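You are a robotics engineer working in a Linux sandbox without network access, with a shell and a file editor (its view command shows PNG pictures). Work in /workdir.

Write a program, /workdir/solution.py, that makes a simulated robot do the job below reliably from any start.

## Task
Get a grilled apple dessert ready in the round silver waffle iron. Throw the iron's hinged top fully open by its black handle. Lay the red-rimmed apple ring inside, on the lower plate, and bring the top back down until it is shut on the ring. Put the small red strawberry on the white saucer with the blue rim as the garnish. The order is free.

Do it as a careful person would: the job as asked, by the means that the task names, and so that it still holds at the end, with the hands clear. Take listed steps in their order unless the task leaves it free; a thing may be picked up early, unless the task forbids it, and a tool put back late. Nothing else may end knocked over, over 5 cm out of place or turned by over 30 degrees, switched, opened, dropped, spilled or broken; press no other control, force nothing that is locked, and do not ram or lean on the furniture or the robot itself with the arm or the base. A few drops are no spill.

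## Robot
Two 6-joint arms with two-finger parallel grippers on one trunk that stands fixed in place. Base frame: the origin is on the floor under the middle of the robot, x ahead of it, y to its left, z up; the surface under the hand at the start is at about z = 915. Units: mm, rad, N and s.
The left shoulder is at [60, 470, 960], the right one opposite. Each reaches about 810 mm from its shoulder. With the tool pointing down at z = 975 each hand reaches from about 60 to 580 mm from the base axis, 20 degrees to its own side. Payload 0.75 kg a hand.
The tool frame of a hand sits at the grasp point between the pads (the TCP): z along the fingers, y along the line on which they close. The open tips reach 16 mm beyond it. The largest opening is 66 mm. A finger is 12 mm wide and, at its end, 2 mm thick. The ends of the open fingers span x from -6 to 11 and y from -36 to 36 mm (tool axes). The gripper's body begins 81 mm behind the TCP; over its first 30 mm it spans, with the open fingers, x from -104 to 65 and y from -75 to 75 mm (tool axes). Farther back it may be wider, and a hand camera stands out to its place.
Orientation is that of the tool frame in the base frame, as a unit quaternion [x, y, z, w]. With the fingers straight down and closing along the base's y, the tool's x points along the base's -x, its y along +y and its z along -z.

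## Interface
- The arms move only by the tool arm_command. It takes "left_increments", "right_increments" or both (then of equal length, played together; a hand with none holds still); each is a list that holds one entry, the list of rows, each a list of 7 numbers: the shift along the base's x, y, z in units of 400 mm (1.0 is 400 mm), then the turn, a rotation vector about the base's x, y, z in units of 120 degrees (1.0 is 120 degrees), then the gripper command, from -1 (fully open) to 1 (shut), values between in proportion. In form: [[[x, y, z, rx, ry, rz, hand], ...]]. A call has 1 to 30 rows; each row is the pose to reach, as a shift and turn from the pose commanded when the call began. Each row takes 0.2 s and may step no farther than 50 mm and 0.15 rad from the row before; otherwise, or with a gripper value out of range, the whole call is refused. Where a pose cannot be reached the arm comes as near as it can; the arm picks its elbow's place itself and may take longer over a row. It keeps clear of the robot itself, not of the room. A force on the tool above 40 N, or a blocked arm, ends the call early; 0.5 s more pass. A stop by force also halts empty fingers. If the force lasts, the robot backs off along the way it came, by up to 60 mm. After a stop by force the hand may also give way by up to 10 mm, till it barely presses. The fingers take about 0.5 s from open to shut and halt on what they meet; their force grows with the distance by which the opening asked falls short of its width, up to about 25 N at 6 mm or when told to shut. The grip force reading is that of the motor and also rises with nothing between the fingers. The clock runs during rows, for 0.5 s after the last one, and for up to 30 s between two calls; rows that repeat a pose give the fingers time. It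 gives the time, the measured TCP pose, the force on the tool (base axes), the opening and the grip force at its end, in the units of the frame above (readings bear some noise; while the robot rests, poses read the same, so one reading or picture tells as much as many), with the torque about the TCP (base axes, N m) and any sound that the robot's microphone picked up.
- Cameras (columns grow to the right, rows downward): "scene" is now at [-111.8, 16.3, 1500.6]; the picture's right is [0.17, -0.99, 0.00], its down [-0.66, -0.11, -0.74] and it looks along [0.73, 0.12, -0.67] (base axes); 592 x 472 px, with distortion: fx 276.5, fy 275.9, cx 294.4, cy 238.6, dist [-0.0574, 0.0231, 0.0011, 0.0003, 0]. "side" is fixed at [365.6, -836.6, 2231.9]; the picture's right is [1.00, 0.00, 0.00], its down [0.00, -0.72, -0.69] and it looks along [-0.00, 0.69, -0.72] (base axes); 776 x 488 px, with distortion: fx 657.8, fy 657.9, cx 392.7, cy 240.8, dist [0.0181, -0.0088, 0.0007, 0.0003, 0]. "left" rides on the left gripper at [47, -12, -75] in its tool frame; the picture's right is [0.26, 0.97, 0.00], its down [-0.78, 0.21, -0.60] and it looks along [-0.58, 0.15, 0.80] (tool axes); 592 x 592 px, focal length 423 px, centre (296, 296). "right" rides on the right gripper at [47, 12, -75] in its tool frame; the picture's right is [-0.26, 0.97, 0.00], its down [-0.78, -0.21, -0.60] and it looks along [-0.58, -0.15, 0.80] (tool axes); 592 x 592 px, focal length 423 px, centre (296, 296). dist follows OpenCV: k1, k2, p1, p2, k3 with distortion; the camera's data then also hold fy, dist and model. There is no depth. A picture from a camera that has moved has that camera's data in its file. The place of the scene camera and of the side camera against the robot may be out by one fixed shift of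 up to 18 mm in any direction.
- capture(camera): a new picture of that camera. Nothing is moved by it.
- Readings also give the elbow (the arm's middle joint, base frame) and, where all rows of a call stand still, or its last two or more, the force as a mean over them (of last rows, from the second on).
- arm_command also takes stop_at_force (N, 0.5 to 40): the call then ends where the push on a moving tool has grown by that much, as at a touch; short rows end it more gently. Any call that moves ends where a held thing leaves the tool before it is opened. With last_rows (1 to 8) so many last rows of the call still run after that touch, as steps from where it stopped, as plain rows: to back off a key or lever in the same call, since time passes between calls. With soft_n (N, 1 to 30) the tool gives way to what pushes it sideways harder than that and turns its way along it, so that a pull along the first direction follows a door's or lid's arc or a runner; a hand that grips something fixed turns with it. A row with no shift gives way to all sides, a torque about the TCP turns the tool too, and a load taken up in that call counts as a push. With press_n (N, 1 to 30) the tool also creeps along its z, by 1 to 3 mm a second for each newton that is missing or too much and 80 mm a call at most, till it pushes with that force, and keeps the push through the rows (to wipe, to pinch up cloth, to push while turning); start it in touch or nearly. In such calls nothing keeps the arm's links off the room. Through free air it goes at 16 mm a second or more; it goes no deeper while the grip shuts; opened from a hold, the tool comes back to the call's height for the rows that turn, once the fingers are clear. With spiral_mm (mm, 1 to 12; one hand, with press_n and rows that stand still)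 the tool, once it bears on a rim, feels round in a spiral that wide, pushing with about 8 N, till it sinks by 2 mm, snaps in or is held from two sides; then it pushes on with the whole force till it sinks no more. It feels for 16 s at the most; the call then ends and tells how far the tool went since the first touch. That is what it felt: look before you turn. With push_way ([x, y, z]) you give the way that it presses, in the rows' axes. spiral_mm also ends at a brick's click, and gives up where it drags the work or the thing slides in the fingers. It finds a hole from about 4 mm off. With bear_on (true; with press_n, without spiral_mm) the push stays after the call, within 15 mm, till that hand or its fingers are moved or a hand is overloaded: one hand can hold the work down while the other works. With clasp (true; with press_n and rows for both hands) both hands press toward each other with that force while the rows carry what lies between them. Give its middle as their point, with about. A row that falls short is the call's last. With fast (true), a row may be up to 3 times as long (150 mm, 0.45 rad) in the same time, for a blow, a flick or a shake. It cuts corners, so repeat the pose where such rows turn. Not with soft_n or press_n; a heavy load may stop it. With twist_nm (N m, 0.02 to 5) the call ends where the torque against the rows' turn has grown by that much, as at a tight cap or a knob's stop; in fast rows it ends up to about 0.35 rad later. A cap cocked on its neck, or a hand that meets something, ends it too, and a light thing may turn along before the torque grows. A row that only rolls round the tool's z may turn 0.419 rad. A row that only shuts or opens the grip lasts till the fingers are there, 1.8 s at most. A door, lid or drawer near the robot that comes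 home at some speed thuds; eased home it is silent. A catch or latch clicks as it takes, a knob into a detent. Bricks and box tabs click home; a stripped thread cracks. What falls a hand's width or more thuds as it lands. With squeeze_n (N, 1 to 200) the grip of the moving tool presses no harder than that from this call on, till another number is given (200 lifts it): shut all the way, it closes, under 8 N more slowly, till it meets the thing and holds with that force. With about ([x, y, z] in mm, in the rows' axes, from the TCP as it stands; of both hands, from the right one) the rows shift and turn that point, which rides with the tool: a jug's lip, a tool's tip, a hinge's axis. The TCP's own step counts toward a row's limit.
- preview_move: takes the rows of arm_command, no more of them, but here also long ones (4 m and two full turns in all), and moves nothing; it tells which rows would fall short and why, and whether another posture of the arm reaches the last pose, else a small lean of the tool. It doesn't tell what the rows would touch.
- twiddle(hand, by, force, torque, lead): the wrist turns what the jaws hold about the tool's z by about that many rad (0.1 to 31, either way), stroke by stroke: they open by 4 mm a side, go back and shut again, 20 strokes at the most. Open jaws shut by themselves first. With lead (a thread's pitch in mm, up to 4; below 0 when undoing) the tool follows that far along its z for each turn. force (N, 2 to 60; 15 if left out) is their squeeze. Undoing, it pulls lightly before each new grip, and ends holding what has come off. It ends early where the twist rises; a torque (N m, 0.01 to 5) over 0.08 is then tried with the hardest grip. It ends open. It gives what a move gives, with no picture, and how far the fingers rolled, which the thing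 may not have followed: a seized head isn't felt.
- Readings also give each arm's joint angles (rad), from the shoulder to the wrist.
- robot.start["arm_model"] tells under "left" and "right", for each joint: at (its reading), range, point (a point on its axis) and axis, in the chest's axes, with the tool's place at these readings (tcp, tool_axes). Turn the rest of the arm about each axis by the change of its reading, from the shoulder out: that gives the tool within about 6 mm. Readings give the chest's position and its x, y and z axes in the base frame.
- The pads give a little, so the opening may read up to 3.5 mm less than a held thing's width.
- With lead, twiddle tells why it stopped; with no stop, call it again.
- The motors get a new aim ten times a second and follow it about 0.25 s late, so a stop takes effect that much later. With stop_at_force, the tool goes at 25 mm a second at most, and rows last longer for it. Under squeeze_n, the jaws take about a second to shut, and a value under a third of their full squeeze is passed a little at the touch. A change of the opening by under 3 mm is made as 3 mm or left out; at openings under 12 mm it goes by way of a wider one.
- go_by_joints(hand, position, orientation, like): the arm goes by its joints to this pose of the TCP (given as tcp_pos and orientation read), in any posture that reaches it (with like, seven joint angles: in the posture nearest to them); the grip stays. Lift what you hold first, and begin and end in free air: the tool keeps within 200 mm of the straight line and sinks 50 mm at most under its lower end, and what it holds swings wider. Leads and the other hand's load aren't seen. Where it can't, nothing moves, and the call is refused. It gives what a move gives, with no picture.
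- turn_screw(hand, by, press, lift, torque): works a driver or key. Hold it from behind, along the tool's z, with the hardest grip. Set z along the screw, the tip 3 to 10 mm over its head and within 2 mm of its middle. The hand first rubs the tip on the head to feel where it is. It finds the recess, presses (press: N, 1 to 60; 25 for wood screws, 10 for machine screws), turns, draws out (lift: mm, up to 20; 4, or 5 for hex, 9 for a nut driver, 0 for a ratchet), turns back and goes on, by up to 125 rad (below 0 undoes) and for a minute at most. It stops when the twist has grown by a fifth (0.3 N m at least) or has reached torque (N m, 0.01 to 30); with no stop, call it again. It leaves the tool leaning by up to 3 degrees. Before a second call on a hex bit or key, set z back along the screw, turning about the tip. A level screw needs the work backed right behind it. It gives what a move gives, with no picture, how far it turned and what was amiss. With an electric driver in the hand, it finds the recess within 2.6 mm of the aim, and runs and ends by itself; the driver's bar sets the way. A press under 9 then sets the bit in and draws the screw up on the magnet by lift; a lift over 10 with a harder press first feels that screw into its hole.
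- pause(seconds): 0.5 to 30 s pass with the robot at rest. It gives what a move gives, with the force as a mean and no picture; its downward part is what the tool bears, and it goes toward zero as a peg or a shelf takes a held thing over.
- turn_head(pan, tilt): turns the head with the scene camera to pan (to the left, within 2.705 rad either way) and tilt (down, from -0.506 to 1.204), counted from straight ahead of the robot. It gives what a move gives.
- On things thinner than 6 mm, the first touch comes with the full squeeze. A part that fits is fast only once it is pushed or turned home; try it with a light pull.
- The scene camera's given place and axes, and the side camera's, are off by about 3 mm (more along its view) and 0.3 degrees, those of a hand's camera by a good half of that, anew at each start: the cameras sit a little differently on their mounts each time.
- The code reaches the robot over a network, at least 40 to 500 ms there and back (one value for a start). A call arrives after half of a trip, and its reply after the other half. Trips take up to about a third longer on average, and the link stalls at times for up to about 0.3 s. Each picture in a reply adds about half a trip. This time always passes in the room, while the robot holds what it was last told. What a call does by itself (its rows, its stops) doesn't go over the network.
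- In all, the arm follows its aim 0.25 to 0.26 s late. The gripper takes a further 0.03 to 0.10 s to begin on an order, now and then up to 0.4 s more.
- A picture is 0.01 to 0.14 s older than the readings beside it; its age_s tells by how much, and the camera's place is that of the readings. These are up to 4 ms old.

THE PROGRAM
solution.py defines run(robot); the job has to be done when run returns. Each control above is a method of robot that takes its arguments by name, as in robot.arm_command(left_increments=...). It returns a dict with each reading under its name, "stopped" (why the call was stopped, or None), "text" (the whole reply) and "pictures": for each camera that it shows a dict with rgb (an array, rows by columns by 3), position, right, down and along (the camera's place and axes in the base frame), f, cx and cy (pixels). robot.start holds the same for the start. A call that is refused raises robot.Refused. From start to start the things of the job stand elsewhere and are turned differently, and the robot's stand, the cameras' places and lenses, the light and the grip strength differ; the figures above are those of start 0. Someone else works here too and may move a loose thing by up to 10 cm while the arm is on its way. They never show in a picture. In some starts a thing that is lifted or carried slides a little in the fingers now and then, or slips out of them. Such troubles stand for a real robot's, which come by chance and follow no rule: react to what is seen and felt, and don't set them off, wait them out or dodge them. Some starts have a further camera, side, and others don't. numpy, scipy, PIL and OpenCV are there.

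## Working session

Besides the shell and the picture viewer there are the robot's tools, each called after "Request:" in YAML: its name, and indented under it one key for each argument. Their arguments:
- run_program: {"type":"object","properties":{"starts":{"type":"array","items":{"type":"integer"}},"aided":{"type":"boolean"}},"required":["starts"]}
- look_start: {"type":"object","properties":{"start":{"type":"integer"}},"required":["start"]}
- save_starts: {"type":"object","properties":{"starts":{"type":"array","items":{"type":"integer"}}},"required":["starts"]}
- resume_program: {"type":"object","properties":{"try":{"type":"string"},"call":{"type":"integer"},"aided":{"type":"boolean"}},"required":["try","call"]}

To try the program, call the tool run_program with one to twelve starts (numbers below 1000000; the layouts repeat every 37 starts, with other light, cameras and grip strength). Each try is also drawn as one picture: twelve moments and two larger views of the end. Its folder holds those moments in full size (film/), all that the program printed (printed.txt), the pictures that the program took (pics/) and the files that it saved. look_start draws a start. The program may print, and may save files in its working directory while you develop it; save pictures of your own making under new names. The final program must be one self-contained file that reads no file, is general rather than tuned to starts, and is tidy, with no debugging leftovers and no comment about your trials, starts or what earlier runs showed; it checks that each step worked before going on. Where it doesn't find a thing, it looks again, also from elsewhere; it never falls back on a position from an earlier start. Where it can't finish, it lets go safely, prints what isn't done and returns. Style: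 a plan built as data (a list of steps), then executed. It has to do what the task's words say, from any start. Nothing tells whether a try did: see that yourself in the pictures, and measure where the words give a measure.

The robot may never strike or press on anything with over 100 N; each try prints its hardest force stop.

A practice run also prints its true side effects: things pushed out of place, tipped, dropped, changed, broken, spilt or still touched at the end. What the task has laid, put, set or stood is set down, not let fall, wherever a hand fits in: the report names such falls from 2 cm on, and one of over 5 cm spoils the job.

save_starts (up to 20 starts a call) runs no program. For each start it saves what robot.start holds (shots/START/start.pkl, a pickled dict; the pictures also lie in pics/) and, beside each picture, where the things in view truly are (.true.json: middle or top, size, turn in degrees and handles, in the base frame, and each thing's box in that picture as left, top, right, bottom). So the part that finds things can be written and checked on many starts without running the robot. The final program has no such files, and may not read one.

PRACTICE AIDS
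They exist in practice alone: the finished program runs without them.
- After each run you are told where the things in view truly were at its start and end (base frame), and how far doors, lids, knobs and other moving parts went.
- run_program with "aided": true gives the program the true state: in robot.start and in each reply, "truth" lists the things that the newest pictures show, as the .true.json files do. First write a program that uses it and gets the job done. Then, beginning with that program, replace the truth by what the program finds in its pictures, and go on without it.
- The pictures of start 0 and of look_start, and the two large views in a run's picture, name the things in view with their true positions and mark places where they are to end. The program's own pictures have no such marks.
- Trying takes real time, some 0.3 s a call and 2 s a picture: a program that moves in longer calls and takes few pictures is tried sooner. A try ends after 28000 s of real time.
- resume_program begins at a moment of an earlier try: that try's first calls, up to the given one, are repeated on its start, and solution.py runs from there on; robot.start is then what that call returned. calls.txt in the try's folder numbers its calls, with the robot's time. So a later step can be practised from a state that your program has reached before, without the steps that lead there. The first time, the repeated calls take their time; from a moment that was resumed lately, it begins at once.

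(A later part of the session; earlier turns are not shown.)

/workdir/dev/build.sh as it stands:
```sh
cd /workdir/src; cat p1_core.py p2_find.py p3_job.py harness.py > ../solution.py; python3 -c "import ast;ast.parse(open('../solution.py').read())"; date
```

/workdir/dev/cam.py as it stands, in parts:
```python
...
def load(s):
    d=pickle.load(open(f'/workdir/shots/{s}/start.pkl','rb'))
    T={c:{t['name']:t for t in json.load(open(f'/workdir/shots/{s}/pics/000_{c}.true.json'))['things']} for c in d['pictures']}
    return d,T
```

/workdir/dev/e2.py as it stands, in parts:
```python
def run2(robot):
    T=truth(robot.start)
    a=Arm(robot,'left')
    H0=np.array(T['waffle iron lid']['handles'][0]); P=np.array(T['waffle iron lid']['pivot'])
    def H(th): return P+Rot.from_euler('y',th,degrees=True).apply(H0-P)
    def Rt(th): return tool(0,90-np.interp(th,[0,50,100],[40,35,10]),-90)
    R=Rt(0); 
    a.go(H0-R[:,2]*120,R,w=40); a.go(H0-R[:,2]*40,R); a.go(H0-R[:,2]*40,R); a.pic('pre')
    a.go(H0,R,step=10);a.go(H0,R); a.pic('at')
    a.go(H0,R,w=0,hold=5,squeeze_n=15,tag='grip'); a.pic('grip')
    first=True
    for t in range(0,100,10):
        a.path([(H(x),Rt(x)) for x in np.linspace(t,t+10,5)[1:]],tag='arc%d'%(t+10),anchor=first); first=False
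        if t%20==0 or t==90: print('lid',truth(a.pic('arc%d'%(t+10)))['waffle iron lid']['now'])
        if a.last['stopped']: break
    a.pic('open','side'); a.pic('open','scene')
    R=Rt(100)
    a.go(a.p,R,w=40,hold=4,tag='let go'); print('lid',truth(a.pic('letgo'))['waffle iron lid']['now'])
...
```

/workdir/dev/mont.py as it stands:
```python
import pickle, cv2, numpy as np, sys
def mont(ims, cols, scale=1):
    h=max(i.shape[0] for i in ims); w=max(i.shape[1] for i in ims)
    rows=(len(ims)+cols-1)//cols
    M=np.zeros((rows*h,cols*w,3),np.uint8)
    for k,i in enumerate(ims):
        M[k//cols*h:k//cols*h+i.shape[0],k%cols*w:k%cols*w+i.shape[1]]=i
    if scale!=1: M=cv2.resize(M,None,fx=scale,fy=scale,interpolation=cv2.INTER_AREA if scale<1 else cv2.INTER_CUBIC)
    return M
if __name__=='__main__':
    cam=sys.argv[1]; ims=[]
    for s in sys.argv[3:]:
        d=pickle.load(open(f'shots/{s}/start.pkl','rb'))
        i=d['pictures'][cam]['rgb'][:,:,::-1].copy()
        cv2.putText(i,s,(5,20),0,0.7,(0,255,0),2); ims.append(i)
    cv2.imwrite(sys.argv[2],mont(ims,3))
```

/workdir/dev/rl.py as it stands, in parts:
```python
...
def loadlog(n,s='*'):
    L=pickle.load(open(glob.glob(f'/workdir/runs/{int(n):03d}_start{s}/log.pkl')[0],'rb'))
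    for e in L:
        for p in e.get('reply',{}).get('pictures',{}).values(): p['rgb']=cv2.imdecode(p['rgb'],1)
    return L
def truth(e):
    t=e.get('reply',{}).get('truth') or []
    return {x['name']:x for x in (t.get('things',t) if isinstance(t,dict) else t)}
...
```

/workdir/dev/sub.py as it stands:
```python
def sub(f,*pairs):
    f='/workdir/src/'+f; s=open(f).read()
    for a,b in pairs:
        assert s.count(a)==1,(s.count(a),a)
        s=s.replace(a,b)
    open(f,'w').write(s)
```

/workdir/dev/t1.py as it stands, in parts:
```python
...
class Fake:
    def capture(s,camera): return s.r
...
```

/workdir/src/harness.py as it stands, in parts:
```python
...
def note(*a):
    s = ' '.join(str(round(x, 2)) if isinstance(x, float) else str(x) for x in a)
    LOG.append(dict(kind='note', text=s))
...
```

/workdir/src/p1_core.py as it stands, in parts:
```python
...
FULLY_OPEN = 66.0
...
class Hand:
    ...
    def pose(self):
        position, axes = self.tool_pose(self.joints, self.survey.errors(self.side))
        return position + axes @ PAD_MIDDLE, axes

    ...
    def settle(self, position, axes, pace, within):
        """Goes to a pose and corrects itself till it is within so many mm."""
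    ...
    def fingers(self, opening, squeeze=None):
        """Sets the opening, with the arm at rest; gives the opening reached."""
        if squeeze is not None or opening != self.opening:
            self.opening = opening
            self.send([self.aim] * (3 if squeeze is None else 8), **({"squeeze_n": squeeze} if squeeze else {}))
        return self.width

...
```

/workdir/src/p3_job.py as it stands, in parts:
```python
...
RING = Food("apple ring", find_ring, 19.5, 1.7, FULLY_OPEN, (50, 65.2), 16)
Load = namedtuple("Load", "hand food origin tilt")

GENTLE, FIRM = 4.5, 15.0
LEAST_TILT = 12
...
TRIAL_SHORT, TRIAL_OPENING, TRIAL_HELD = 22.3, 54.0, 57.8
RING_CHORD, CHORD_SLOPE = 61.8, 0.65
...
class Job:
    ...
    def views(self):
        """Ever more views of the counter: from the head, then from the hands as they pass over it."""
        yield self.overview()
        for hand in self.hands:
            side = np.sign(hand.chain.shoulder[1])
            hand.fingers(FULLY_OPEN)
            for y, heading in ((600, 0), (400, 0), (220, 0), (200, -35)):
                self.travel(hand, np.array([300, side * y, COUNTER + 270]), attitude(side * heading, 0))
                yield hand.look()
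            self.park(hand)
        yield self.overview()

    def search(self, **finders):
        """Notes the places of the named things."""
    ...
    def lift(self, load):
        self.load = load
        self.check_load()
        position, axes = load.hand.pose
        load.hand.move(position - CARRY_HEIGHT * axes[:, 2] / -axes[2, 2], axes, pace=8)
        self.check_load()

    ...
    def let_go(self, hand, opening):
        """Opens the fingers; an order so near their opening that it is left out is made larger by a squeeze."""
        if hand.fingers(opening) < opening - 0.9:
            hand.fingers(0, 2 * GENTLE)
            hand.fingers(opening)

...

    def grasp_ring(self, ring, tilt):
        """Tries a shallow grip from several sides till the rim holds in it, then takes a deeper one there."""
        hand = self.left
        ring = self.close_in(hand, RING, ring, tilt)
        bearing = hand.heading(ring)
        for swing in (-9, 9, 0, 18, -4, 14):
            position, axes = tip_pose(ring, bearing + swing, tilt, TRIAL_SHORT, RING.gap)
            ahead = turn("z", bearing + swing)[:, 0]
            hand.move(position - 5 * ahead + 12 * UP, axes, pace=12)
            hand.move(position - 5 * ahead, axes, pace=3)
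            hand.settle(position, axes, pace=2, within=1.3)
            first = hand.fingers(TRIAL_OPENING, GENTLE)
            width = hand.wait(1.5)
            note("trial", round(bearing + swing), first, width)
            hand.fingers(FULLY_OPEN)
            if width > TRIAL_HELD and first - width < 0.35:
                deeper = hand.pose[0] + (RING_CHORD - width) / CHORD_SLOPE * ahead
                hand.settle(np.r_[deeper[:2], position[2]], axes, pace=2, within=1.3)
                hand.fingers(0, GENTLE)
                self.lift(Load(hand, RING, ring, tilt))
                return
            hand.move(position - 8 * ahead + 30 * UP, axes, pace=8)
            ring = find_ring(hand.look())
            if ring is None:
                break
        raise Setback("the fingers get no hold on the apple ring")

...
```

View /workdir/runs/021_start128/film.png

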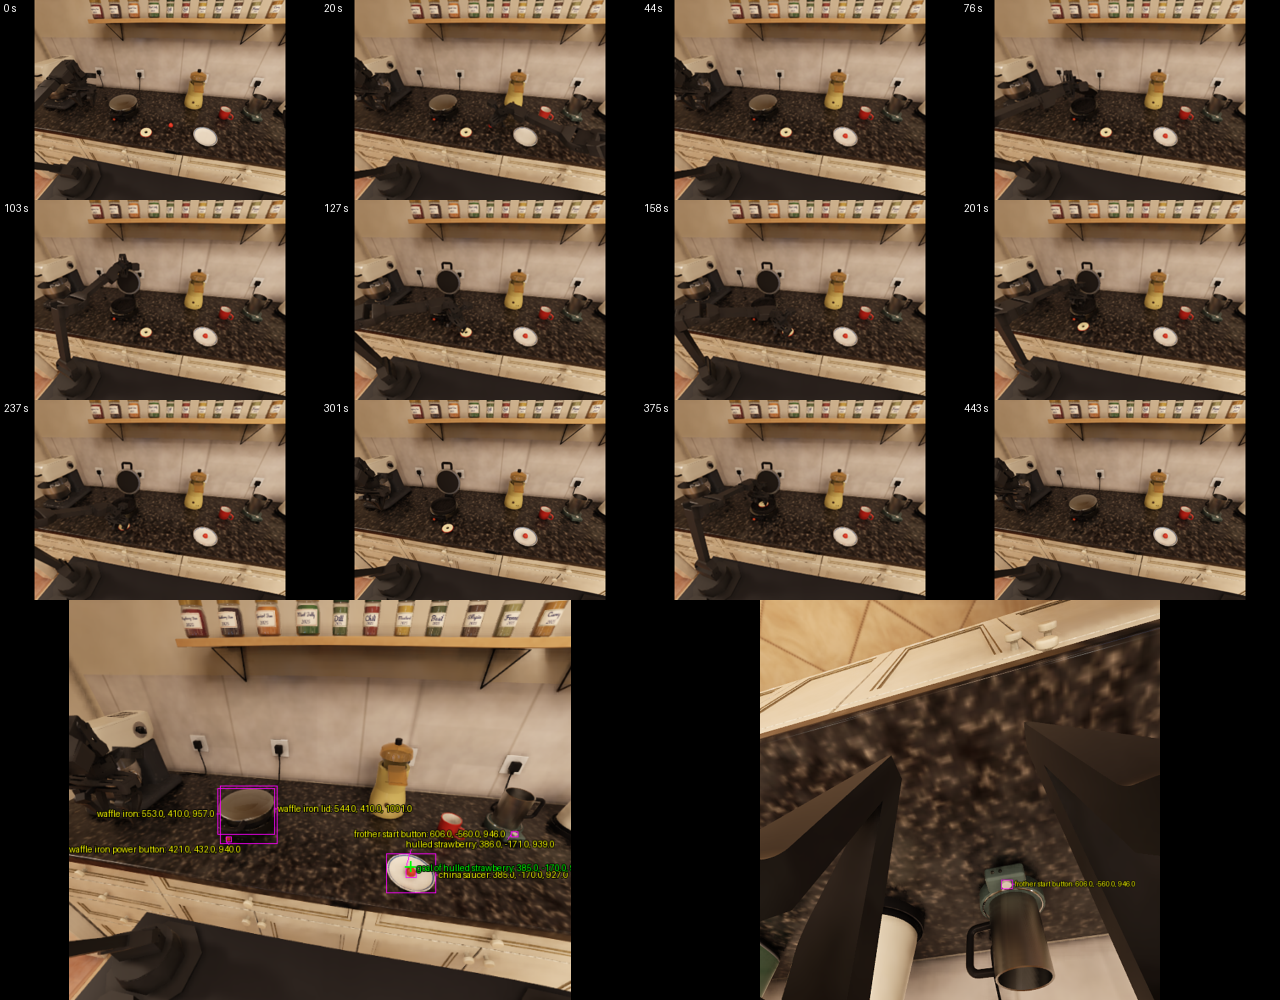

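```bash
cd /workdir/dev; sh build.sh; ls ../runs/021_start128/pics | tr '\n' ' '
```

```text
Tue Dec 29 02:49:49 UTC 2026
000_left.json 000_left.png 000_right.json 000_right.png 000_scene.json 000_scene.png 000_side.json 000_side.png 003_scene.json 003_scene.png 004_left.json 004_left.png 005_right.json 005_right.png 006_scene.json 006_scene.png 010_right.json 010_right.png 012_right.json 012_right.png 022_right.json 022_right.png 031_scene.json 031_scene.png 032_scene.json 032_scene.png 034_left.json 034_left.png 037_left.json 037_left.png 055_left.json 055_left.png 068_left.json 068_left.png 072_left.json 072_left.png 075_scene.json 075_scene.png 077_left.json 077_left.png 080_left.json 080_left.png 093_left.json 093_left.png 104_left.json 104_left.png 113_left.json 113_left.png 133_left.json 133_left.png 136_scene.json 136_scene.png 138_left.json 138_left.png 140_left.json 140_left.png 149_left.json 149_left.png 170_left.json 170_left.png 172_scene.json 172_scene.png 174_left.json 174_left.png 176_left.json 176_left.png 190_scene.json 190_scene.png 193_left.json 193_left.png 195_left.json 195_left.png 207_left.json 207_left.png 219_left.json 219_left.png 234_left.json 234_left.png 242_left.json 242_left.png 244_left.json 244_left.png 249_left.json 249_left.png 262_left.json 262_left.png 264_scene.json 264_scene.png 
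```

Request:
run_program:
  starts: [128]
  aided: true

```text
start 128: the program ran to its end; ended at 227 s after 106 calls; force stops 0; side effects: none; picture: runs/022_start128/film.png
truly, at the start (base frame, mm): waffle iron lid middle [543.0, 410.0, 1001.0], turned to -0.0 degrees (shut 0.0, open 100.0); apple ring middle [366.0, 190.0, 919.0], turned -145.0 degrees; hulled strawberry middle [447.0, 42.0, 930.0], turned -176.0 degrees; china saucer middle [385.0, -170.0, 927.0], turned 134.0 degrees; waffle iron power button middle [421.0, 432.0, 940.0], slid to -0.0 (shut 0.0, open 3.0); waffle iron middle [553.0, 410.0, 957.0], turned -90.0 degrees; frother start button middle [606.0, -560.0, 946.0], slid to -0.0 (shut 0.0, open 3.0); corn cup middle [587.0, -341.0, 953.0], turned -140.0 degrees; spice drawer middle [490.0, -425.0, 777.0], slid to 0.0 (shut 0.0, open 384.0); frother jug middle [680.0, -585.0, 1005.0], turned -90.0 degrees; milk frother middle [666.0, -560.0, 929.0], turned -90.0 degrees; candle drawer middle [490.0, 325.0, 777.0], slid to 0.0 (shut 0.0, open 384.0)
truly, at the end (base frame, mm): waffle iron lid middle [543.0, 410.0, 1001.0], turned to -0.0 degrees (shut 0.0, open 100.0); apple ring middle [555.0, 409.0, 970.0], turned -100.0 degrees; hulled strawberry middle [386.0, -171.0, 939.0], turned 174.0 degrees; china saucer middle [385.0, -170.0, 927.0], turned 134.0 degrees; waffle iron power button middle [421.0, 432.0, 940.0], slid to -0.0 (shut 0.0, open 3.0); waffle iron middle [553.0, 410.0, 957.0], turned -90.0 degrees; frother start button middle [606.0, -560.0, 946.0], slid to -0.0 (shut 0.0, open 3.0)
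truly, parts that move: waffle iron lid turns from 0 (shut) to 100 (open) degrees: -0 at the start, -0 to 100 on the way, -0 at the end; waffle iron power button slides from 0 (shut) to 3 (open) mm: -0 at the start, -0 to -0 on the way, -0 at the end; frother start button slides from 0 (shut) to 3 (open) mm: -0 at the start, -0 to -0 on the way, -0 at the end; spice drawer slides from 0 (shut) to 384 (open) mm: 0 at the start, 0 to 0 on the way, 0 at the end; candle drawer slides from 0 (shut) to 384 (open) mm: 0 at the start, 0 to 0 on the way, 0 at the end; popper power button slides from 0 (shut) to 3 (open) mm: -0 at the start, -0 to -0 on the way, -0 at the end; popper hood turns from 0 (shut) to 110 (open) degrees: -0 at the start, -0 to -0 on the way, -0 at the end
The dessert is ready.
```

```bash
cd /workdir/dev; cp final_v2.py ../solution.py; python3 rep.py 22
```

```text
022_start128 F28 irontilt1 drops[('h', 1, -1, 1), ('a', 0, 0, 0)] looks[4, 13] bar [17.8, 17.8, 17.8, 17.5, 17.8, 18.0, 17.8, 17.8]
    9:garnish right 28 | 41:button 1.6 189.4 215.1 | 56:angle 91.9 0.1 -2. -0.4 | 68:angle 100.5 0.2 -1.5 -0.2 | 91:trial -52 59.2 59.2 | 101:lid shows 49 49 | 119:angle 99.8 -0.1 -2.8 -0.9
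```

```bash
cd /workdir/runs/021_start128; sed -n '66,150p' calls.txt | awk '{printf "%s:%s:%s ", $1,$2,substr($4,1,3)}'; echo; head -3 calls.txt; cat > /workdir/solution.py <<'EOF'
def run(robot):
    def tell(r):
        T = r.get('truth') or []
        T = T.get('things', T) if isinstance(T, dict) else T
        print(r['t'], r['left_tcp_pos'], r['left_width'], r['left_gripper_force'], r.get('stopped'),
              [(x.get('centre'), x.get('tilt'), x.get('yaw')) for x in T if x['name'] == 'apple ring'])
    tell(robot.start)
    tell(robot.capture(camera='left'))
    for _ in range(3):
        tell(robot.pause(seconds=1.5))
EOF
```

```text
66:132.8:arm 67:134.4:arm 68:135.8:arm 69:137.2:arm 70:140.1:arm 71:142.3:pau 72:143.9:arm 73:145.6:arm 74:145.9:cap 75:148.2:arm 76:150.0:arm 77:151.7:arm 78:153.1:arm 79:155.8:arm 80:158.0:pau 81:159.9:arm 82:161.7:arm 83:161.9:cap 84:163.8:arm 85:165.6:arm 86:167.1:arm 87:169.8:arm 88:172.1:pau 89:173.6:arm 90:175.4:arm 91:175.6:cap 92:177.9:arm 93:179.7:arm 94:181.4:arm 95:182.6:arm 96:183.7:arm 97:186.3:arm 98:188.5:pau 99:190.3:arm 100:191.6:arm 101:194.3:arm 102:196.6:arm 103:200.9:arm 104:202.5:arm 105:204.9:arm 106:207.2:arm 107:208.5:arm 108:208.7:cap 109:212.7:arm 110:212.9:cap 111:215.8:arm 112:216.1:cap 113:218.3:arm 114:218.6:cap 115:221.0:arm 116:222.9:arm 117:224.4:arm 118:227.4:arm 119:229.6:pau 120:231.1:arm 121:232.9:arm 122:233.1:cap 123:235.5:arm 124:237.3:arm 125:238.8:arm 126:240.0:arm 127:242.7:arm 128:244.9:pau 129:246.3:arm 130:247.8:arm 131:248.9:arm 132:250.3:arm 133:252.9:arm 134:254.6:arm 135:257.9:arm 136:259.4:arm 137:261.8:arm 138:264.1:arm 139:265.4:arm 140:265.6:cap 141:269.5:arm 142:269.7:cap 143:272.2:arm 144:272.4:cap 145:274.8:arm 146:275.1:cap 147:276.8:arm 148:283.1:arm 149:284.9:arm 150:286.1:arm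 
1 2.5 s arm_command
2 4.3 s arm_command
3 4.5 s capture
```

Request:
resume_program:
  try: "021_start128"
  call: 102
  aided: true

```text
start 128: the program crashed; ended at 197 s after 1 calls; force stops 0; side effects: apple ring is still touched; picture: runs/023_start128/film.png
truly, at the start (base frame, mm): waffle iron lid middle [543.0, 410.0, 1001.0], turned to -0.0 degrees (shut 0.0, open 100.0); apple ring middle [366.0, 190.0, 919.0], turned -145.0 degrees; hulled strawberry middle [447.0, 42.0, 930.0], turned -176.0 degrees; china saucer middle [385.0, -170.0, 927.0], turned 134.0 degrees; waffle iron power button middle [421.0, 432.0, 940.0], slid to -0.0 (shut 0.0, open 3.0); waffle iron middle [553.0, 410.0, 957.0], turned -90.0 degrees; frother start button middle [606.0, -560.0, 946.0], slid to -0.0 (shut 0.0, open 3.0); corn cup middle [587.0, -341.0, 953.0], turned -140.0 degrees; spice drawer middle [490.0, -425.0, 777.0], slid to 0.0 (shut 0.0, open 384.0); frother jug middle [680.0, -585.0, 1005.0], turned -90.0 degrees; milk frother middle [666.0, -560.0, 929.0], turned -90.0 degrees; candle drawer middle [490.0, 325.0, 777.0], slid to 0.0 (shut 0.0, open 384.0)
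truly, at the end (base frame, mm): waffle iron lid middle [691.0, 410.0, 1108.0], turned to 100.0 degrees (shut 0.0, open 100.0); apple ring middle [373.0, 177.0, 942.0], turned -143.0 degrees; hulled strawberry middle [386.0, -171.0, 939.0], turned 174.0 degrees; china saucer middle [385.0, -170.0, 927.0], turned 134.0 degrees; waffle iron power button middle [421.0, 432.0, 940.0], slid to -0.0 (shut 0.0, open 3.0); candle drawer middle [490.0, 325.0, 777.0], slid to 0.0 (shut 0.0, open 384.0); waffle iron middle [553.0, 410.0, 957.0], turned -90.0 degrees; popper power button middle [654.0, -108.0, 984.0], slid to -0.0 (shut 0.0, open 3.0); frother start button middle [606.0, -560.0, 946.0], slid to -0.0 (shut 0.0, open 3.0)
truly, parts that move: waffle iron lid turns from 0 (shut) to 100 (open) degrees: -0 at the start, -0 to 100 on the way, 100 at the end; waffle iron power button slides from 0 (shut) to 3 (open) mm: -0 at the start, -0 to -0 on the way, -0 at the end; frother start button slides from 0 (shut) to 3 (open) mm: -0 at the start, -0 to -0 on the way, -0 at the end; spice drawer slides from 0 (shut) to 384 (open) mm: 0 at the start, 0 to 0 on the way, 0 at the end; candle drawer slides from 0 (shut) to 384 (open) mm: 0 at the start, 0 to 0 on the way, 0 at the end; popper power button slides from 0 (shut) to 3 (open) mm: -0 at the start, -0 to -0 on the way, -0 at the end; popper hood turns from 0 (shut) to 110 (open) degrees: -0 at the start, -0 to -0 on the way, -0 at the end
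196.6 [358.0, 183.6, 967.0] 59.2 3.1 None [([373.0, 177.0, 942.0], 41, -143.0)]
Traceback (most recent call last):
  File "solution.py", line 8, in run
    tell(robot.capture(camera='left'))
    ~~~~^^^^^^^^^^^^^^^^^^^^^^^^^^^^^^
  File "solution.py", line 5, in tell
    print(r['t'], r['left_tcp_pos'], r['left_width'], r['left_gripper_force'], r.get('stopped'),
          ~^^^^^
KeyError: 't'
```

Request:
resume_program:
  try: "021_start128"
  call: 134
  aided: true

```text
start 128: the program crashed; ended at 260 s after 1 calls; force stops 0; side effects: apple ring was dropped, not set down; apple ring was let fall 23 cm into its place; picture: runs/024_start128/film.png
truly, at the start (base frame, mm): waffle iron lid middle [543.0, 410.0, 1001.0], turned to -0.0 degrees (shut 0.0, open 100.0); apple ring middle [366.0, 190.0, 919.0], turned -145.0 degrees; hulled strawberry middle [447.0, 42.0, 930.0], turned -176.0 degrees; china saucer middle [385.0, -170.0, 927.0], turned 134.0 degrees; waffle iron power button middle [421.0, 432.0, 940.0], slid to -0.0 (shut 0.0, open 3.0); waffle iron middle [553.0, 410.0, 957.0], turned -90.0 degrees; frother start button middle [606.0, -560.0, 946.0], slid to -0.0 (shut 0.0, open 3.0); corn cup middle [587.0, -341.0, 953.0], turned -140.0 degrees; spice drawer middle [490.0, -425.0, 777.0], slid to 0.0 (shut 0.0, open 384.0); frother jug middle [680.0, -585.0, 1005.0], turned -90.0 degrees; milk frother middle [666.0, -560.0, 929.0], turned -90.0 degrees; candle drawer middle [490.0, 325.0, 777.0], slid to 0.0 (shut 0.0, open 384.0)
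truly, at the end (base frame, mm): waffle iron lid middle [691.0, 410.0, 1108.0], turned to 100.0 degrees (shut 0.0, open 100.0); apple ring middle [341.0, 369.0, 919.0], turned -17.0 degrees; waffle iron top [550.0, 410.0, 966.0], turned -90.0 degrees; hulled strawberry middle [386.0, -171.0, 939.0], turned 174.0 degrees; china saucer middle [385.0, -170.0, 927.0], turned 134.0 degrees; waffle iron middle [553.0, 410.0, 957.0], turned -90.0 degrees; candle drawer middle [490.0, 325.0, 777.0], slid to 0.0 (shut 0.0, open 384.0); waffle iron cord middle [794.0, 386.0, 963.0]; frother start button middle [606.0, -560.0, 946.0], slid to -0.0 (shut 0.0, open 3.0)
truly, parts that move: waffle iron lid turns from 0 (shut) to 100 (open) degrees: -0 at the start, -0 to 100 on the way, 100 at the end; waffle iron power button slides from 0 (shut) to 3 (open) mm: -0 at the start, -0 to -0 on the way, -0 at the end; frother start button slides from 0 (shut) to 3 (open) mm: -0 at the start, -0 to -0 on the way, -0 at the end; spice drawer slides from 0 (shut) to 384 (open) mm: 0 at the start, 0 to 0 on the way, 0 at the end; candle drawer slides from 0 (shut) to 384 (open) mm: 0 at the start, 0 to 0 on the way, 0 at the end; popper power button slides from 0 (shut) to 3 (open) mm: -0 at the start, -0 to -0 on the way, -0 at the end
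259.6 [373.6, 361.8, 962.9] 44.0 0.0 None [([341.0, 369.0, 919.0], 180, -17.0)]
Traceback (most recent call last):
  File "solution.py", line 8, in run
    tell(robot.capture(camera='left'))
    ~~~~^^^^^^^^^^^^^^^^^^^^^^^^^^^^^^
  File "solution.py", line 5, in tell
    print(r['t'], r['left_tcp_pos'], r['left_width'], r['left_gripper_force'], r.get('stopped'),
          ~^^^^^
KeyError: 't'
```

```bash
cd /workdir; cp dev/final_v2.py solution.py; ls -d runs/02[3-9]*
```

```text
runs/023_start128
runs/024_start128
```

```bash
cd /workdir/dev; cat > grips.py <<'EOF'
from rl import *
import re,sys
for f in sorted(g for p in sys.argv[1:] for g in glob.glob(f'/workdir/runs/{p}_start*/log.pkl')):
    L=pickle.load(open(f,'rb'))
    for i,e in enumerate(L):
        if e['kind']=='note' and e['text'].startswith('trial'):
            a=[float(x) for x in e['text'].split()[1:]]
            if a[2]>57.8 and a[1]-a[2]<0.35:
                j=i+2
                while not L[j].get('args',{}).get('squeeze_n'): j+=1
                R=[x for x in L[j:j+6] if x['kind']=='arm_command'][:4]
                print(f.split('/')[-2][1:].replace('_start','/'),a[2],'|',*[f"{x['reply']['left_width']}/{x['reply']['left_gripper_force']}/t{truth(x).get('apple ring',{}).get('tilt',0)}" for x in R])
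EOF
python3 grips.py '01[45679]' '02[02]'
```

```text
14/15 59.1 | 61.5/4.0/t0 61.5/4.0/t0 61.5/3.4/t1 61.5/3.8/t1
14/19 58.7 | 61.4/3.4/t1 61.4/3.7/t1 61.4/3.5/t2 61.4/3.9/t3
14/4 59.4 | 61.8/4.6/t0 61.8/4.3/t0 61.8/5.0/t0 61.8/4.3/t1
15/40 59.2 | 62.2/4.2/t0 62.2/4.2/t0 62.2/4.2/t1 62.2/3.8/t0
15/42 58.2 | 61.3/3.9/t0 61.3/3.9/t0 61.3/4.1/t1 61.3/3.8/t1
15/44 58.5 | 61.2/5.6/t0 61.2/5.8/t0 61.2/5.5/t0 61.2/5.0/t0
15/47 59.8 | 62.6/3.2/t0 62.6/3.1/t0 62.6/2.5/t0 62.6/3.5/t0
15/49 60.0 | 61.8/4.1/t0 61.8/4.1/t0 61.8/4.0/t1 61.8/3.6/t1
15/50 59.9 | 61.6/3.7/t0 61.6/4.0/t0 59.9/4.2/t39 59.7/3.7/t13
15/55 58.8 | 61.0/4.8/t0 61.0/4.8/t0 61.0/4.6/t0 61.0/4.5/t0
15/58 58.0 | 61.7/4.0/t0 61.7/4.2/t0 61.4/3.3/t1 61.4/3.7/t1
15/59 58.4 | 62.1/4.7/t0 62.1/4.3/t0 62.1/4.9/t1 62.1/4.4/t0
15/64 59.2 | 61.6/3.5/t0 61.6/3.1/t0 60.8/3.8/t13 60.8/3.5/t13
15/68 59.0 | 61.2/3.6/t0 61.2/3.2/t0 61.2/3.5/t0 61.2/3.5/t0
15/72 59.0 | 61.7/3.2/t0 61.9/3.1/t0 61.7/3.2/t0 61.7/2.8/t1
16/43 59.1 | 62.7/4.5/t0 62.7/4.7/t0 62.7/4.1/t0 66.0/0.1/t0
16/43 59.4 | 61.2/5.1/t0 61.2/5.2/t0 61.2/4.6/t0 61.2/4.6/t0
16/43 59.1 | 62.1/4.7/t0 62.1/4.8/t0 62.1/4.3/t0 62.1/4.4/t0
16/45 60.0 | 61.9/4.7/t1 61.9/4.9/t1 61.9/4.0/t1 65.9/0.0/t170
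16/45 58.4 | 61.9/4.7/t180 61.9/4.1/t180 61.9/4.5/t180 61.9/4.3/t180
16/46 59.7 | 61.7/3.8/t0 61.7/4.0/t0 61.7/4.2/t0 66.0/0.1/t21
16/48 58.5 | 62.5/3.3/t0 62.5/3.8/t0 62.5/3.4/t0 65.5/0.1/t0
16/48 58.1 | 61.9/4.1/t0 61.9/4.2/t0 61.9/3.9/t0 61.9/3.9/t0
16/48 58.5 | 61.8/4.5/t0 61.8/4.5/t0 61.6/5.1/t0 61.8/5.0/t0
16/51 59.6 | 61.3/4.2/t0 61.3/3.6/t0 61.3/4.2/t0 66.1/0.1/t0
16/51 58.0 | 60.8/4.5/t0 60.8/4.8/t0 60.8/4.4/t0 60.8/4.9/t0
16/53 59.8 | 61.6/4.2/t0 61.5/4.4/t0 61.5/3.7/t0 65.5/0.1/t0
16/53 58.9 | 62.1/4.4/t0 62.1/5.0/t0 61.7/2.8/t5 61.7/3.6/t4
16/57 58.6 | 61.6/4.3/t0 61.6/3.9/t0 61.6/3.8/t1 65.7/0.1/t180
16/57 58.0 | 62.2/4.2/t180 62.2/4.3/t180 62.2/4.5/t180 62.2/4.1/t179
16/61 58.7 | 62.7/3.0/t0 62.7/2.9/t0 61.4/4.1/t16 66.0/0.2/t0
17/46 58.7 | 61.7/4.2/t0 61.7/3.7/t0 61.7/3.3/t0 65.7/0.0/t21
17/61 59.1 | 62.0/4.4/t0 62.0/3.8/t0 62.0/4.0/t0 66.0/0.1/t180
17/61 59.1 | 61.4/3.2/t180 61.4/3.1/t180 61.4/3.3/t180 61.4/3.3/t179
19/118 60.7 | 61.4/4.4/t0 61.4/3.9/t1 61.4/3.9/t0 61.4/4.4/t0
20/118 59.2 | 61.4/3.4/t0 61.4/4.3/t0 61.4/4.4/t1 61.4/3.3/t1
20/40 58.8 | 62.4/4.6/t0 62.4/4.8/t0 62.4/4.7/t1 62.4/4.8/t0
20/57 58.3 | 61.9/3.8/t0 61.9/3.9/t0 61.9/4.2/t0 61.9/4.7/t0
20/72 58.8 | 62.2/3.6/t0 62.4/3.7/t0 61.0/3.0/t16 61.0/3.3/t14
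22/128 59.2 | 59.8/4.9/t0 59.5/4.1/t1 59.5/4.1/t0 59.5/3.8/t0
```

```bash
cd /workdir/dev; python3 - <<'EOF'
from rl import *
L=loadlog(22,128)
for i in range(85,101):
    e=L[i]
    if 'reply' in e and e['kind']!='capture':
        R=truth(e).get('apple ring',{})
        print(i,e['kind'][:3],e['goal'][0] if 'goal' in e else '',e['pose'][0]-e['goal'][0] if 'goal' in e else '',e['reply']['left_width'],np.round(e['reply']['left_wrist_force']),R.get('centre'),R.get('tilt'),R.get('yaw'))
    elif e['kind']=='note': print(i,e['text'])
import cv2
from mont import mont
ims=[cv2.imread(f'/workdir/runs/021_start128/pics/{n}_left.png') for n in ('080','093','113','140','149','234')]
cv2.imwrite('m1.png',mont(ims,6,0.4))
EOF
```

```text
85 arm [345.2 208.8 933.5] [-3.5  3.4 -1.9] 66.0 [-13.  14.   1.] [366.0, 190.0, 919.0] 0 -145.0
86 arm [345.2 208.8 933.5] [-1.8  0.  -1.7] 66.0 [-9.  7.  2.] [366.0, 190.0, 919.0] 0 -145.0
87 arm [345.2 208.8 933.5] [-0.2  0.2 -1.9] 66.0 [-6.  6.  0.] [366.0, 190.0, 919.0] 0 -145.0
88 arm [345.2 208.8 933.5] [-0.3 -0.6  0.7] 66.0 [ -2.   1. -10.] [366.0, 190.0, 919.0] 0 -145.0
89 arm   59.2 [ 2. -1. -1.] [366.0, 189.0, 920.0] 0 -145.0
90 pau   59.2 [ 2. -1. -1.] [366.0, 188.0, 921.0] 0 -145.0
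91 trial -52 59.2 59.2
92 arm   66.0 [ 4. -5. -5.] [366.0, 188.0, 919.0] 0 -145.0
93 arm [348.3 204.  933.5] [-1.3 -0.3 -1.6] 66.0 [-9. 10. -2.] [366.0, 188.0, 919.0] 0 -145.0
94 arm [348.3 204.  933.5] [ 1.2  0.4 -0.9] 66.0 [-11.   9.  -3.] [366.0, 188.0, 919.0] 0 -145.0
95 arm [348.3 204.  933.5] [ 0.6 -0.6  1.4] 66.0 [ -0.   2. -10.] [366.0, 188.0, 919.0] 0 -145.0
96 arm [348.3 204.  933.5] [-2.6  1.4 -2.2] 66.0 [ 0. -0.  5.] [366.0, 188.0, 919.0] 0 -145.0
97 arm   59.8 [ 2. -2.  8.] [366.0, 187.0, 919.0] 0 -144.0
98 arm [342.3 210.7 961.2] [ 0.3 -0.7  1.4] 59.5 [ -1.   0. -10.] [363.0, 192.0, 950.0] 1 -144.0
99 arm [ 487.9  410.  1015.5] [-0.2  0.3 -2.2] 59.5 [-15.   1.  -5.] [516.0, 410.0, 1000.0] 0 -100.0
```

View /workdir/dev/m1.png

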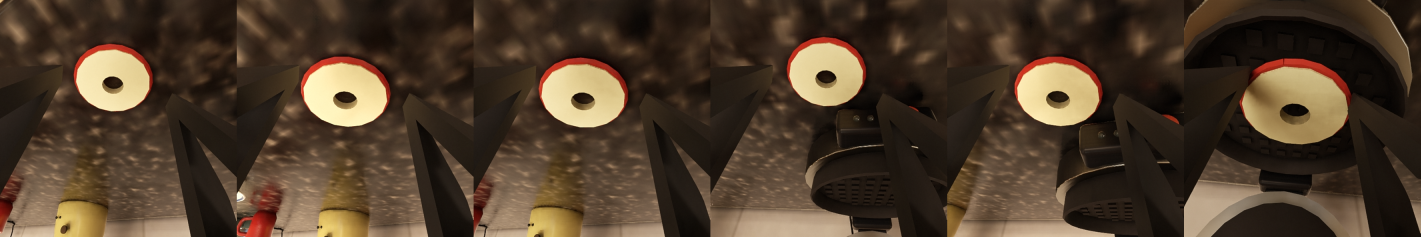

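```bash
cd /workdir/dev; cat > grips2.py <<'EOF'
from rl import *
import re,sys
rows=[]
for f in sorted(g for p in sys.argv[1:] for g in glob.glob(f'/workdir/runs/{p}_start*/log.pkl')):
    L=pickle.load(open(f,'rb'))
    for i,e in enumerate(L):
        if e['kind']=='note' and e['text'].startswith('trial'):
            a=[float(x) for x in e['text'].split()[1:]]
            if a[2]>57.8 and a[1]-a[2]<0.35:
                j=i+2
                while not L[j].get('args',{}).get('squeeze_n'): j+=1
                R=[x for x in L[j:j+6] if x['kind']=='arm_command'][:4]
                g=L[j-1]; err=g['pose'][0]-g['goal'][0]; h=np.radians(a[0]); ah=np.array([np.cos(h),np.sin(h),0])
                ring=truth(R[1])['apple ring']; t=truth(R[2])['apple ring'].get('tilt',0); t=min(t,180-t)
                yaw=truth(R[0])['apple ring']['yaw']
                rows.append((t,f.split('/')[-2][1:].replace('_start','/'),f"n{j-i-2} a{err@ah:.1f} z{err[2]:.1f} dz{R[1]['pose'][0][2]-ring['centre'][2]:.1f} w{R[0]['reply']['left_width']} facet{(yaw-a[0])%22.5:.0f} F{R[1]['reply']['left_gripper_force']}"))
for r in sorted(rows,reverse=True): print(*r)
EOF
python3 grips2.py '01[45679]' '02[02]'
```

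```text
39 15/50 n1 a0.5 z-0.6 dz13.6 w61.6 facet4 F4.0
16 20/72 n1 a-0.0 z-1.0 dz12.7 w62.2 facet8 F3.7
16 16/61 n1 a-0.1 z0.3 dz15.2 w62.7 facet22 F2.9
13 15/64 n2 a-0.3 z-0.6 dz13.9 w61.6 facet7 F3.1
5 16/53 n1 a1.0 z-0.2 dz14.0 w62.1 facet6 F5.0
2 14/19 n3 a-0.2 z-0.5 dz16.2 w61.4 facet22 F3.7
1 20/40 n2 a0.7 z-0.4 dz13.9 w62.4 facet12 F4.8
1 20/118 n1 a-0.8 z-0.2 dz13.7 w61.4 facet6 F4.3
1 16/57 n2 a-0.2 z-0.4 dz14.8 w61.6 facet14 F3.9
1 16/45 n2 a0.2 z-1.1 dz13.9 w61.9 facet2 F4.9
1 15/59 n2 a0.1 z-0.6 dz14.4 w62.1 facet22 F4.3
1 15/58 n1 a0.1 z-0.7 dz14.0 w61.7 facet22 F4.2
1 15/49 n1 a0.2 z-0.3 dz13.8 w61.8 facet20 F4.1
1 15/42 n4 a0.3 z-1.9 dz12.4 w61.3 facet2 F3.9
1 15/40 n1 a0.2 z-0.6 dz13.7 w62.2 facet12 F4.2
1 14/15 n3 a-0.1 z-1.2 dz13.2 w61.5 facet10 F4.0
0 22/128 n4 a-2.7 z-2.2 dz12.6 w59.8 facet20 F4.1
0 20/57 n1 a-0.0 z-0.4 dz14.6 w61.9 facet11 F3.9
0 19/118 n1 a-0.3 z-0.0 dz14.3 w61.4 facet6 F3.9
0 17/61 n3 a0.2 z-1.2 dz13.5 w62.0 facet22 F3.8
0 17/61 n1 a-0.9 z0.1 dz15.0 w61.4 facet5 F3.1
0 17/46 n1 a-0.2 z0.5 dz15.6 w61.7 facet12 F3.7
0 16/57 n1 a0.3 z-0.4 dz14.6 w62.2 facet6 F4.3
0 16/53 n2 a-0.4 z-0.0 dz14.9 w61.6 facet20 F4.4
0 16/51 n2 a-0.6 z-0.2 dz13.9 w61.3 facet2 F3.6
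0 16/51 n1 a0.0 z-0.3 dz13.7 w60.8 facet6 F4.8
0 16/48 n2 a-0.4 z-0.4 dz13.9 w61.8 facet20 F4.5
0 16/48 n1 a0.2 z-0.4 dz14.2 w62.5 facet20 F3.8
0 16/48 n1 a-0.5 z0.0 dz14.0 w61.9 facet1 F4.2
0 16/46 n1 a0.1 z-0.7 dz13.9 w61.7 facet12 F4.0
0 16/45 n3 a-0.3 z-0.5 dz13.6 w61.9 facet22 F4.1
0 16/43 n4 a0.3 z-0.2 dz13.0 w62.1 facet2 F4.8
0 16/43 n1 a0.6 z-0.1 dz14.7 w62.7 facet6 F4.7
0 16/43 n1 a-0.4 z-1.1 dz12.8 w61.2 facet14 F5.2
0 15/72 n1 a-0.6 z-0.0 dz14.3 w61.7 facet8 F3.1
0 15/68 n4 a-0.8 z-0.5 dz14.1 w61.2 facet13 F3.2
0 15/55 n1 a-1.1 z-0.6 dz13.5 w61.0 facet21 F4.8
0 15/47 n3 a-0.1 z-0.3 dz14.2 w62.6 facet18 F3.1
0 15/44 n4 a-0.1 z-1.3 dz12.5 w61.2 facet4 F5.8
0 14/4 n2 a-0.4 z-0.8 dz13.6 w61.8 facet12 F4.3
```

```bash
cd /workdir; grep -n "fingers(" src/x[123].py | cut -c1-170; python3 - <<'EOF'
import pickle,glob
for f in sorted(glob.glob('/workdir/runs/0[01]*/log.pkl'))[:16]:
    try: L=pickle.load(open(f,'rb'))
    except Exception as e: print(f,'x'); continue
    o=[(e['args']['squeeze_n'],e['reply']['left_width'],e['reply']['left_gripper_force']) for e in L if e.get('args',{}).get('squeeze_n') and 'left_increments' in e['args'] and (e['reply']['left_width']>45 or e['reply']['left_width']<3)]
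    hard=[x for x in o if x[0]>4.6]
    if o: print(f.split('/')[-2],len(o),hard[:8])
EOF
```

```text
src/x1.py:10:    h.fingers(36)
src/x1.py:12:    h.fingers(0, FIRM); j.arc(0, HALF_WAY, False); peek(h, 'half')
src/x1.py:13:    h.fingers(26); peek(h, 'loose')
src/x1.py:15:    h.fingers(0, FIRM); j.arc(HALF_WAY, WIDE_OPEN, True); peek(h, 'top')
src/x1.py:16:    h.fingers(34); peek(h, 'let go')
src/x1.py:23:    h.fingers(40)
src/x1.py:29:        h.fingers(0, FIRM); j.arc(a, b, True); peek(h, 'arc'); a = b
src/x1.py:30:        h.fingers(26); peek(h, 'loose')
src/x1.py:32:    h.fingers(0, FIRM); j.arc(HALF_WAY, 5, False); peek(h, 'low')
src/x1.py:33:    h.fingers(26); peek(h, 'loose')
src/x1.py:34:    j.arc(5, 0, False); peek(h, 'shut'); h.fingers(40); peek(h, 'open')
src/x2.py:19:        w = h.fingers(0, sq); peek(h, 'held')
src/x2.py:25:        h.move(p - 8 * u + UP, R, pace=4, within=1.5); w4 = h.fingers(66)
src/x2.py:28:            print('lifted', h.fingers(66, 200))
src/x2.py:29:            if h.width < 65.5: print('via 60', h.fingers(60, 4.5), h.fingers(66))
src/x2.py:30:            if h.width < 65.5: print('via 62', h.fingers(62, 200), LOG[-1]['reply']['left_gripper_force'], h.fingers(66))
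src/x3.py:20:                hd = h.heading(foot); h.fingers(0, 200)
src/x3.py:25:                h.move(q + 20 * UP, R); h.fingers(66); h.move(q - 90 * R[:, 2], R); foot = find_ring(h.look()); print('drag', foot - home)
src/x3.py:32:            w = h.fingers(0, 4.5); v = h.look(); LOG[-1]['tag'] = 'held'; LOG[-1]['w'] = w
src/x3.py:35:                w3 = h.fingers(66)
src/x3.py:38:                    print('12N', h.fingers(0, 10), h.fingers(66), end=' ')
src/x3.py:39:                    if h.width < 65: print('200', h.fingers(0, 200), h.fingers(66), end=' ')
src/x3.py:45:                h.fingers(66); foot = foot + 20 * u
src/x3.py:48:            print(k, s); h.fingers(66); h.move(h.pose[0] + 30 * UP, h.pose[1])
009_start0 1 []
010_start0 6 []
011_start0 29 [(200, 0.0, 19.8), (200, 0.0, 18.5), (200, 0.0, 19.4), (200, 0.0, 17.8)]
012_start0 2 []
012_start19 2 []
012_start4 3 []
```

```bash
cd /workdir; cat > dev/sq.py <<'EOF'
def run(robot):
    def tell(tag, r):
        T = r.get('truth') or []
        T = T.get('things', T) if isinstance(T, dict) else T
        print(tag, r['left_tcp_pos'], r['left_width'], r['left_gripper_force'], r.get('stopped'),
              [(x.get('centre'), x.get('tilt')) for x in T if x['name'] == 'apple ring'])
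    def go(z, g, n, **k):
        return robot.arm_command(left_increments=[[[0, 0, z / 400 * (i + 1) / n, 0, 0, 0, g] for i in range(n)]], **k)
    tell('start', robot.start)
    for sq in SQ:
        tell(f'shut {sq}', go(0, 1, 8, squeeze_n=sq))
        tell(' up', go(40, 1, 6))
        tell(' wait', robot.pause(seconds=4))
        tell(' down', go(-40, 1, 8))
    tell('open', go(0, -1, 4)); go(60, -1, 5)
EOF
(echo "SQ=[6.5, 10, 16]"; cat dev/sq.py) > solution.py
```

```text
(no output)
```

Request:
resume_program:
  try: "021_start128"
  call: 100
  aided: true

```text
start 128: the program ran to its end; ended at 231 s after 14 calls; force stops 0; side effects: none; picture: runs/025_start128/film.png
truly, at the start (base frame, mm): waffle iron lid middle [543.0, 410.0, 1001.0], turned to -0.0 degrees (shut 0.0, open 100.0); apple ring middle [366.0, 190.0, 919.0], turned -145.0 degrees; hulled strawberry middle [447.0, 42.0, 930.0], turned -176.0 degrees; china saucer middle [385.0, -170.0, 927.0], turned 134.0 degrees; waffle iron power button middle [421.0, 432.0, 940.0], slid to -0.0 (shut 0.0, open 3.0); waffle iron middle [553.0, 410.0, 957.0], turned -90.0 degrees; frother start button middle [606.0, -560.0, 946.0], slid to -0.0 (shut 0.0, open 3.0); corn cup middle [587.0, -341.0, 953.0], turned -140.0 degrees; spice drawer middle [490.0, -425.0, 777.0], slid to 0.0 (shut 0.0, open 384.0); frother jug middle [680.0, -585.0, 1005.0], turned -90.0 degrees; milk frother middle [666.0, -560.0, 929.0], turned -90.0 degrees; candle drawer middle [490.0, 325.0, 777.0], slid to 0.0 (shut 0.0, open 384.0)
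truly, at the end (base frame, mm): waffle iron lid middle [691.0, 410.0, 1108.0], turned to 100.0 degrees (shut 0.0, open 100.0); apple ring middle [383.0, 172.0, 919.0], turned -150.0 degrees; hulled strawberry middle [386.0, -171.0, 939.0], turned 174.0 degrees; china saucer middle [385.0, -170.0, 927.0], turned 134.0 degrees; waffle iron power button middle [421.0, 432.0, 940.0], slid to -0.0 (shut 0.0, open 3.0); candle drawer middle [490.0, 325.0, 777.0], slid to 0.0 (shut 0.0, open 384.0); waffle iron middle [553.0, 410.0, 957.0], turned -90.0 degrees; popper power button middle [654.0, -108.0, 984.0], slid to -0.0 (shut 0.0, open 3.0); frother start button middle [606.0, -560.0, 946.0], slid to -0.0 (shut 0.0, open 3.0)
truly, parts that move: waffle iron lid turns from 0 (shut) to 100 (open) degrees: -0 at the start, -0 to 100 on the way, 100 at the end; waffle iron power button slides from 0 (shut) to 3 (open) mm: -0 at the start, -0 to -0 on the way, -0 at the end; frother start button slides from 0 (shut) to 3 (open) mm: -0 at the start, -0 to -0 on the way, -0 at the end; spice drawer slides from 0 (shut) to 384 (open) mm: 0 at the start, 0 to 0 on the way, 0 at the end; candle drawer slides from 0 (shut) to 384 (open) mm: 0 at the start, 0 to 0 on the way, 0 at the end; popper power button slides from 0 (shut) to 3 (open) mm: -0 at the start, -0 to -0 on the way, -0 at the end; popper hood turns from 0 (shut) to 110 (open) degrees: -0 at the start, -0 to -0 on the way, -0 at the end
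start [361.6, 181.7, 933.7] 66.0 0.0 None [([379.0, 175.0, 919.0], 0)]
shut 6.5 [362.8, 181.7, 933.9] 61.5 4.1 None [([380.0, 175.0, 919.0], 0)]
 up [363.5, 182.0, 960.7] 59.8 6.0 None [([380.0, 175.0, 941.0], 17)]
 wait [364.1, 181.0, 963.0] 59.8 6.0 None [([381.0, 174.0, 943.0], 17)]
 down [363.4, 179.9, 939.3] 59.8 6.3 None [([382.0, 172.0, 923.0], 6)]
shut 10 [363.3, 179.9, 937.4] 59.2 8.5 None [([382.0, 172.0, 921.0], 4)]
 up [362.8, 181.7, 959.7] 59.2 8.3 None [([380.0, 174.0, 943.0], 5)]
 wait [363.8, 181.7, 961.8] 59.2 7.9 None [([382.0, 174.0, 946.0], 5)]
 down [365.5, 179.3, 937.5] 59.2 7.8 None [([384.0, 171.0, 922.0], 3)]
shut 16 [365.6, 179.6, 935.9] 58.2 13.6 None [([384.0, 172.0, 920.0], 2)]
 up [362.4, 182.7, 958.7] 58.0 15.6 None [([380.0, 175.0, 942.0], 3)]
 wait [363.0, 182.1, 960.8] 58.0 15.4 None [([381.0, 175.0, 945.0], 3)]
 down [364.8, 179.9, 938.1] 58.0 15.4 None [([383.0, 172.0, 923.0], 1)]
open [364.6, 179.6, 937.7] 66.0 0.0 None [([383.0, 172.0, 919.0], 0)]
```

```bash
cd /workdir; cp dev/final_v2.py solution.py
```

```text
(no output)
```

```bash
cd /workdir/dev; cat > e.py <<'EOF'
from sub import sub
sub('p3_job.py',
('GENTLE, FIRM = 4.5, 15.0','GENTLE, SNUG, FIRM = 4.5, 9.0, 15.0'),
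('''    def grasp_ring(self, ring, tilt):
''','''    def deepen_grip(self, hand, position, axes, ahead):
        """Goes on from a trial grip to the longest chord, and holds that so snugly that the ring won't droop."""
        for _ in range(3):
            lacking = (RING_CHORD - hand.width) / CHORD_SLOPE
            hand.fingers(FULLY_OPEN)
            hand.settle(np.r_[hand.pose[0][:2], position[2]] + lacking * ahead, axes, pace=2, within=1.3)
            width = hand.fingers(0, GENTLE)
            note("deeper", width)
            if not TRIAL_HELD < width < RING_CHORD - 1.3:
                break
        hand.fingers(0, SNUG)

    def grasp_ring(self, ring, tilt):
'''),
('''            hand.fingers(FULLY_OPEN)
            if width > TRIAL_HELD and first - width < 0.35:
                deeper = hand.pose[0] + (RING_CHORD - width) / CHORD_SLOPE * ahead
                hand.settle(np.r_[deeper[:2], position[2]], axes, pace=2, within=1.3)
                hand.fingers(0, GENTLE)
                self.lift(Load(hand, RING, ring, tilt))
                return
''','''            if width > TRIAL_HELD and first - width < 0.35:
                self.deepen_grip(hand, position, axes, ahead)
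                self.lift(Load(hand, RING, ring, tilt))
                return
            hand.fingers(FULLY_OPEN)
'''),
("hand.fingers(0, 2 * GENTLE)","hand.fingers(0, SNUG)"),
)
EOF
python3 e.py; sh build.sh; sed -i 's/L\[j:j+6\] if x\[.kind.\]==.arm_command.\]\[:4\]/L[j:j+9] if x["kind"]=="arm_command"][:6]/' grips.py
```

```text
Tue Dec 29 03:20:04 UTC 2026
```

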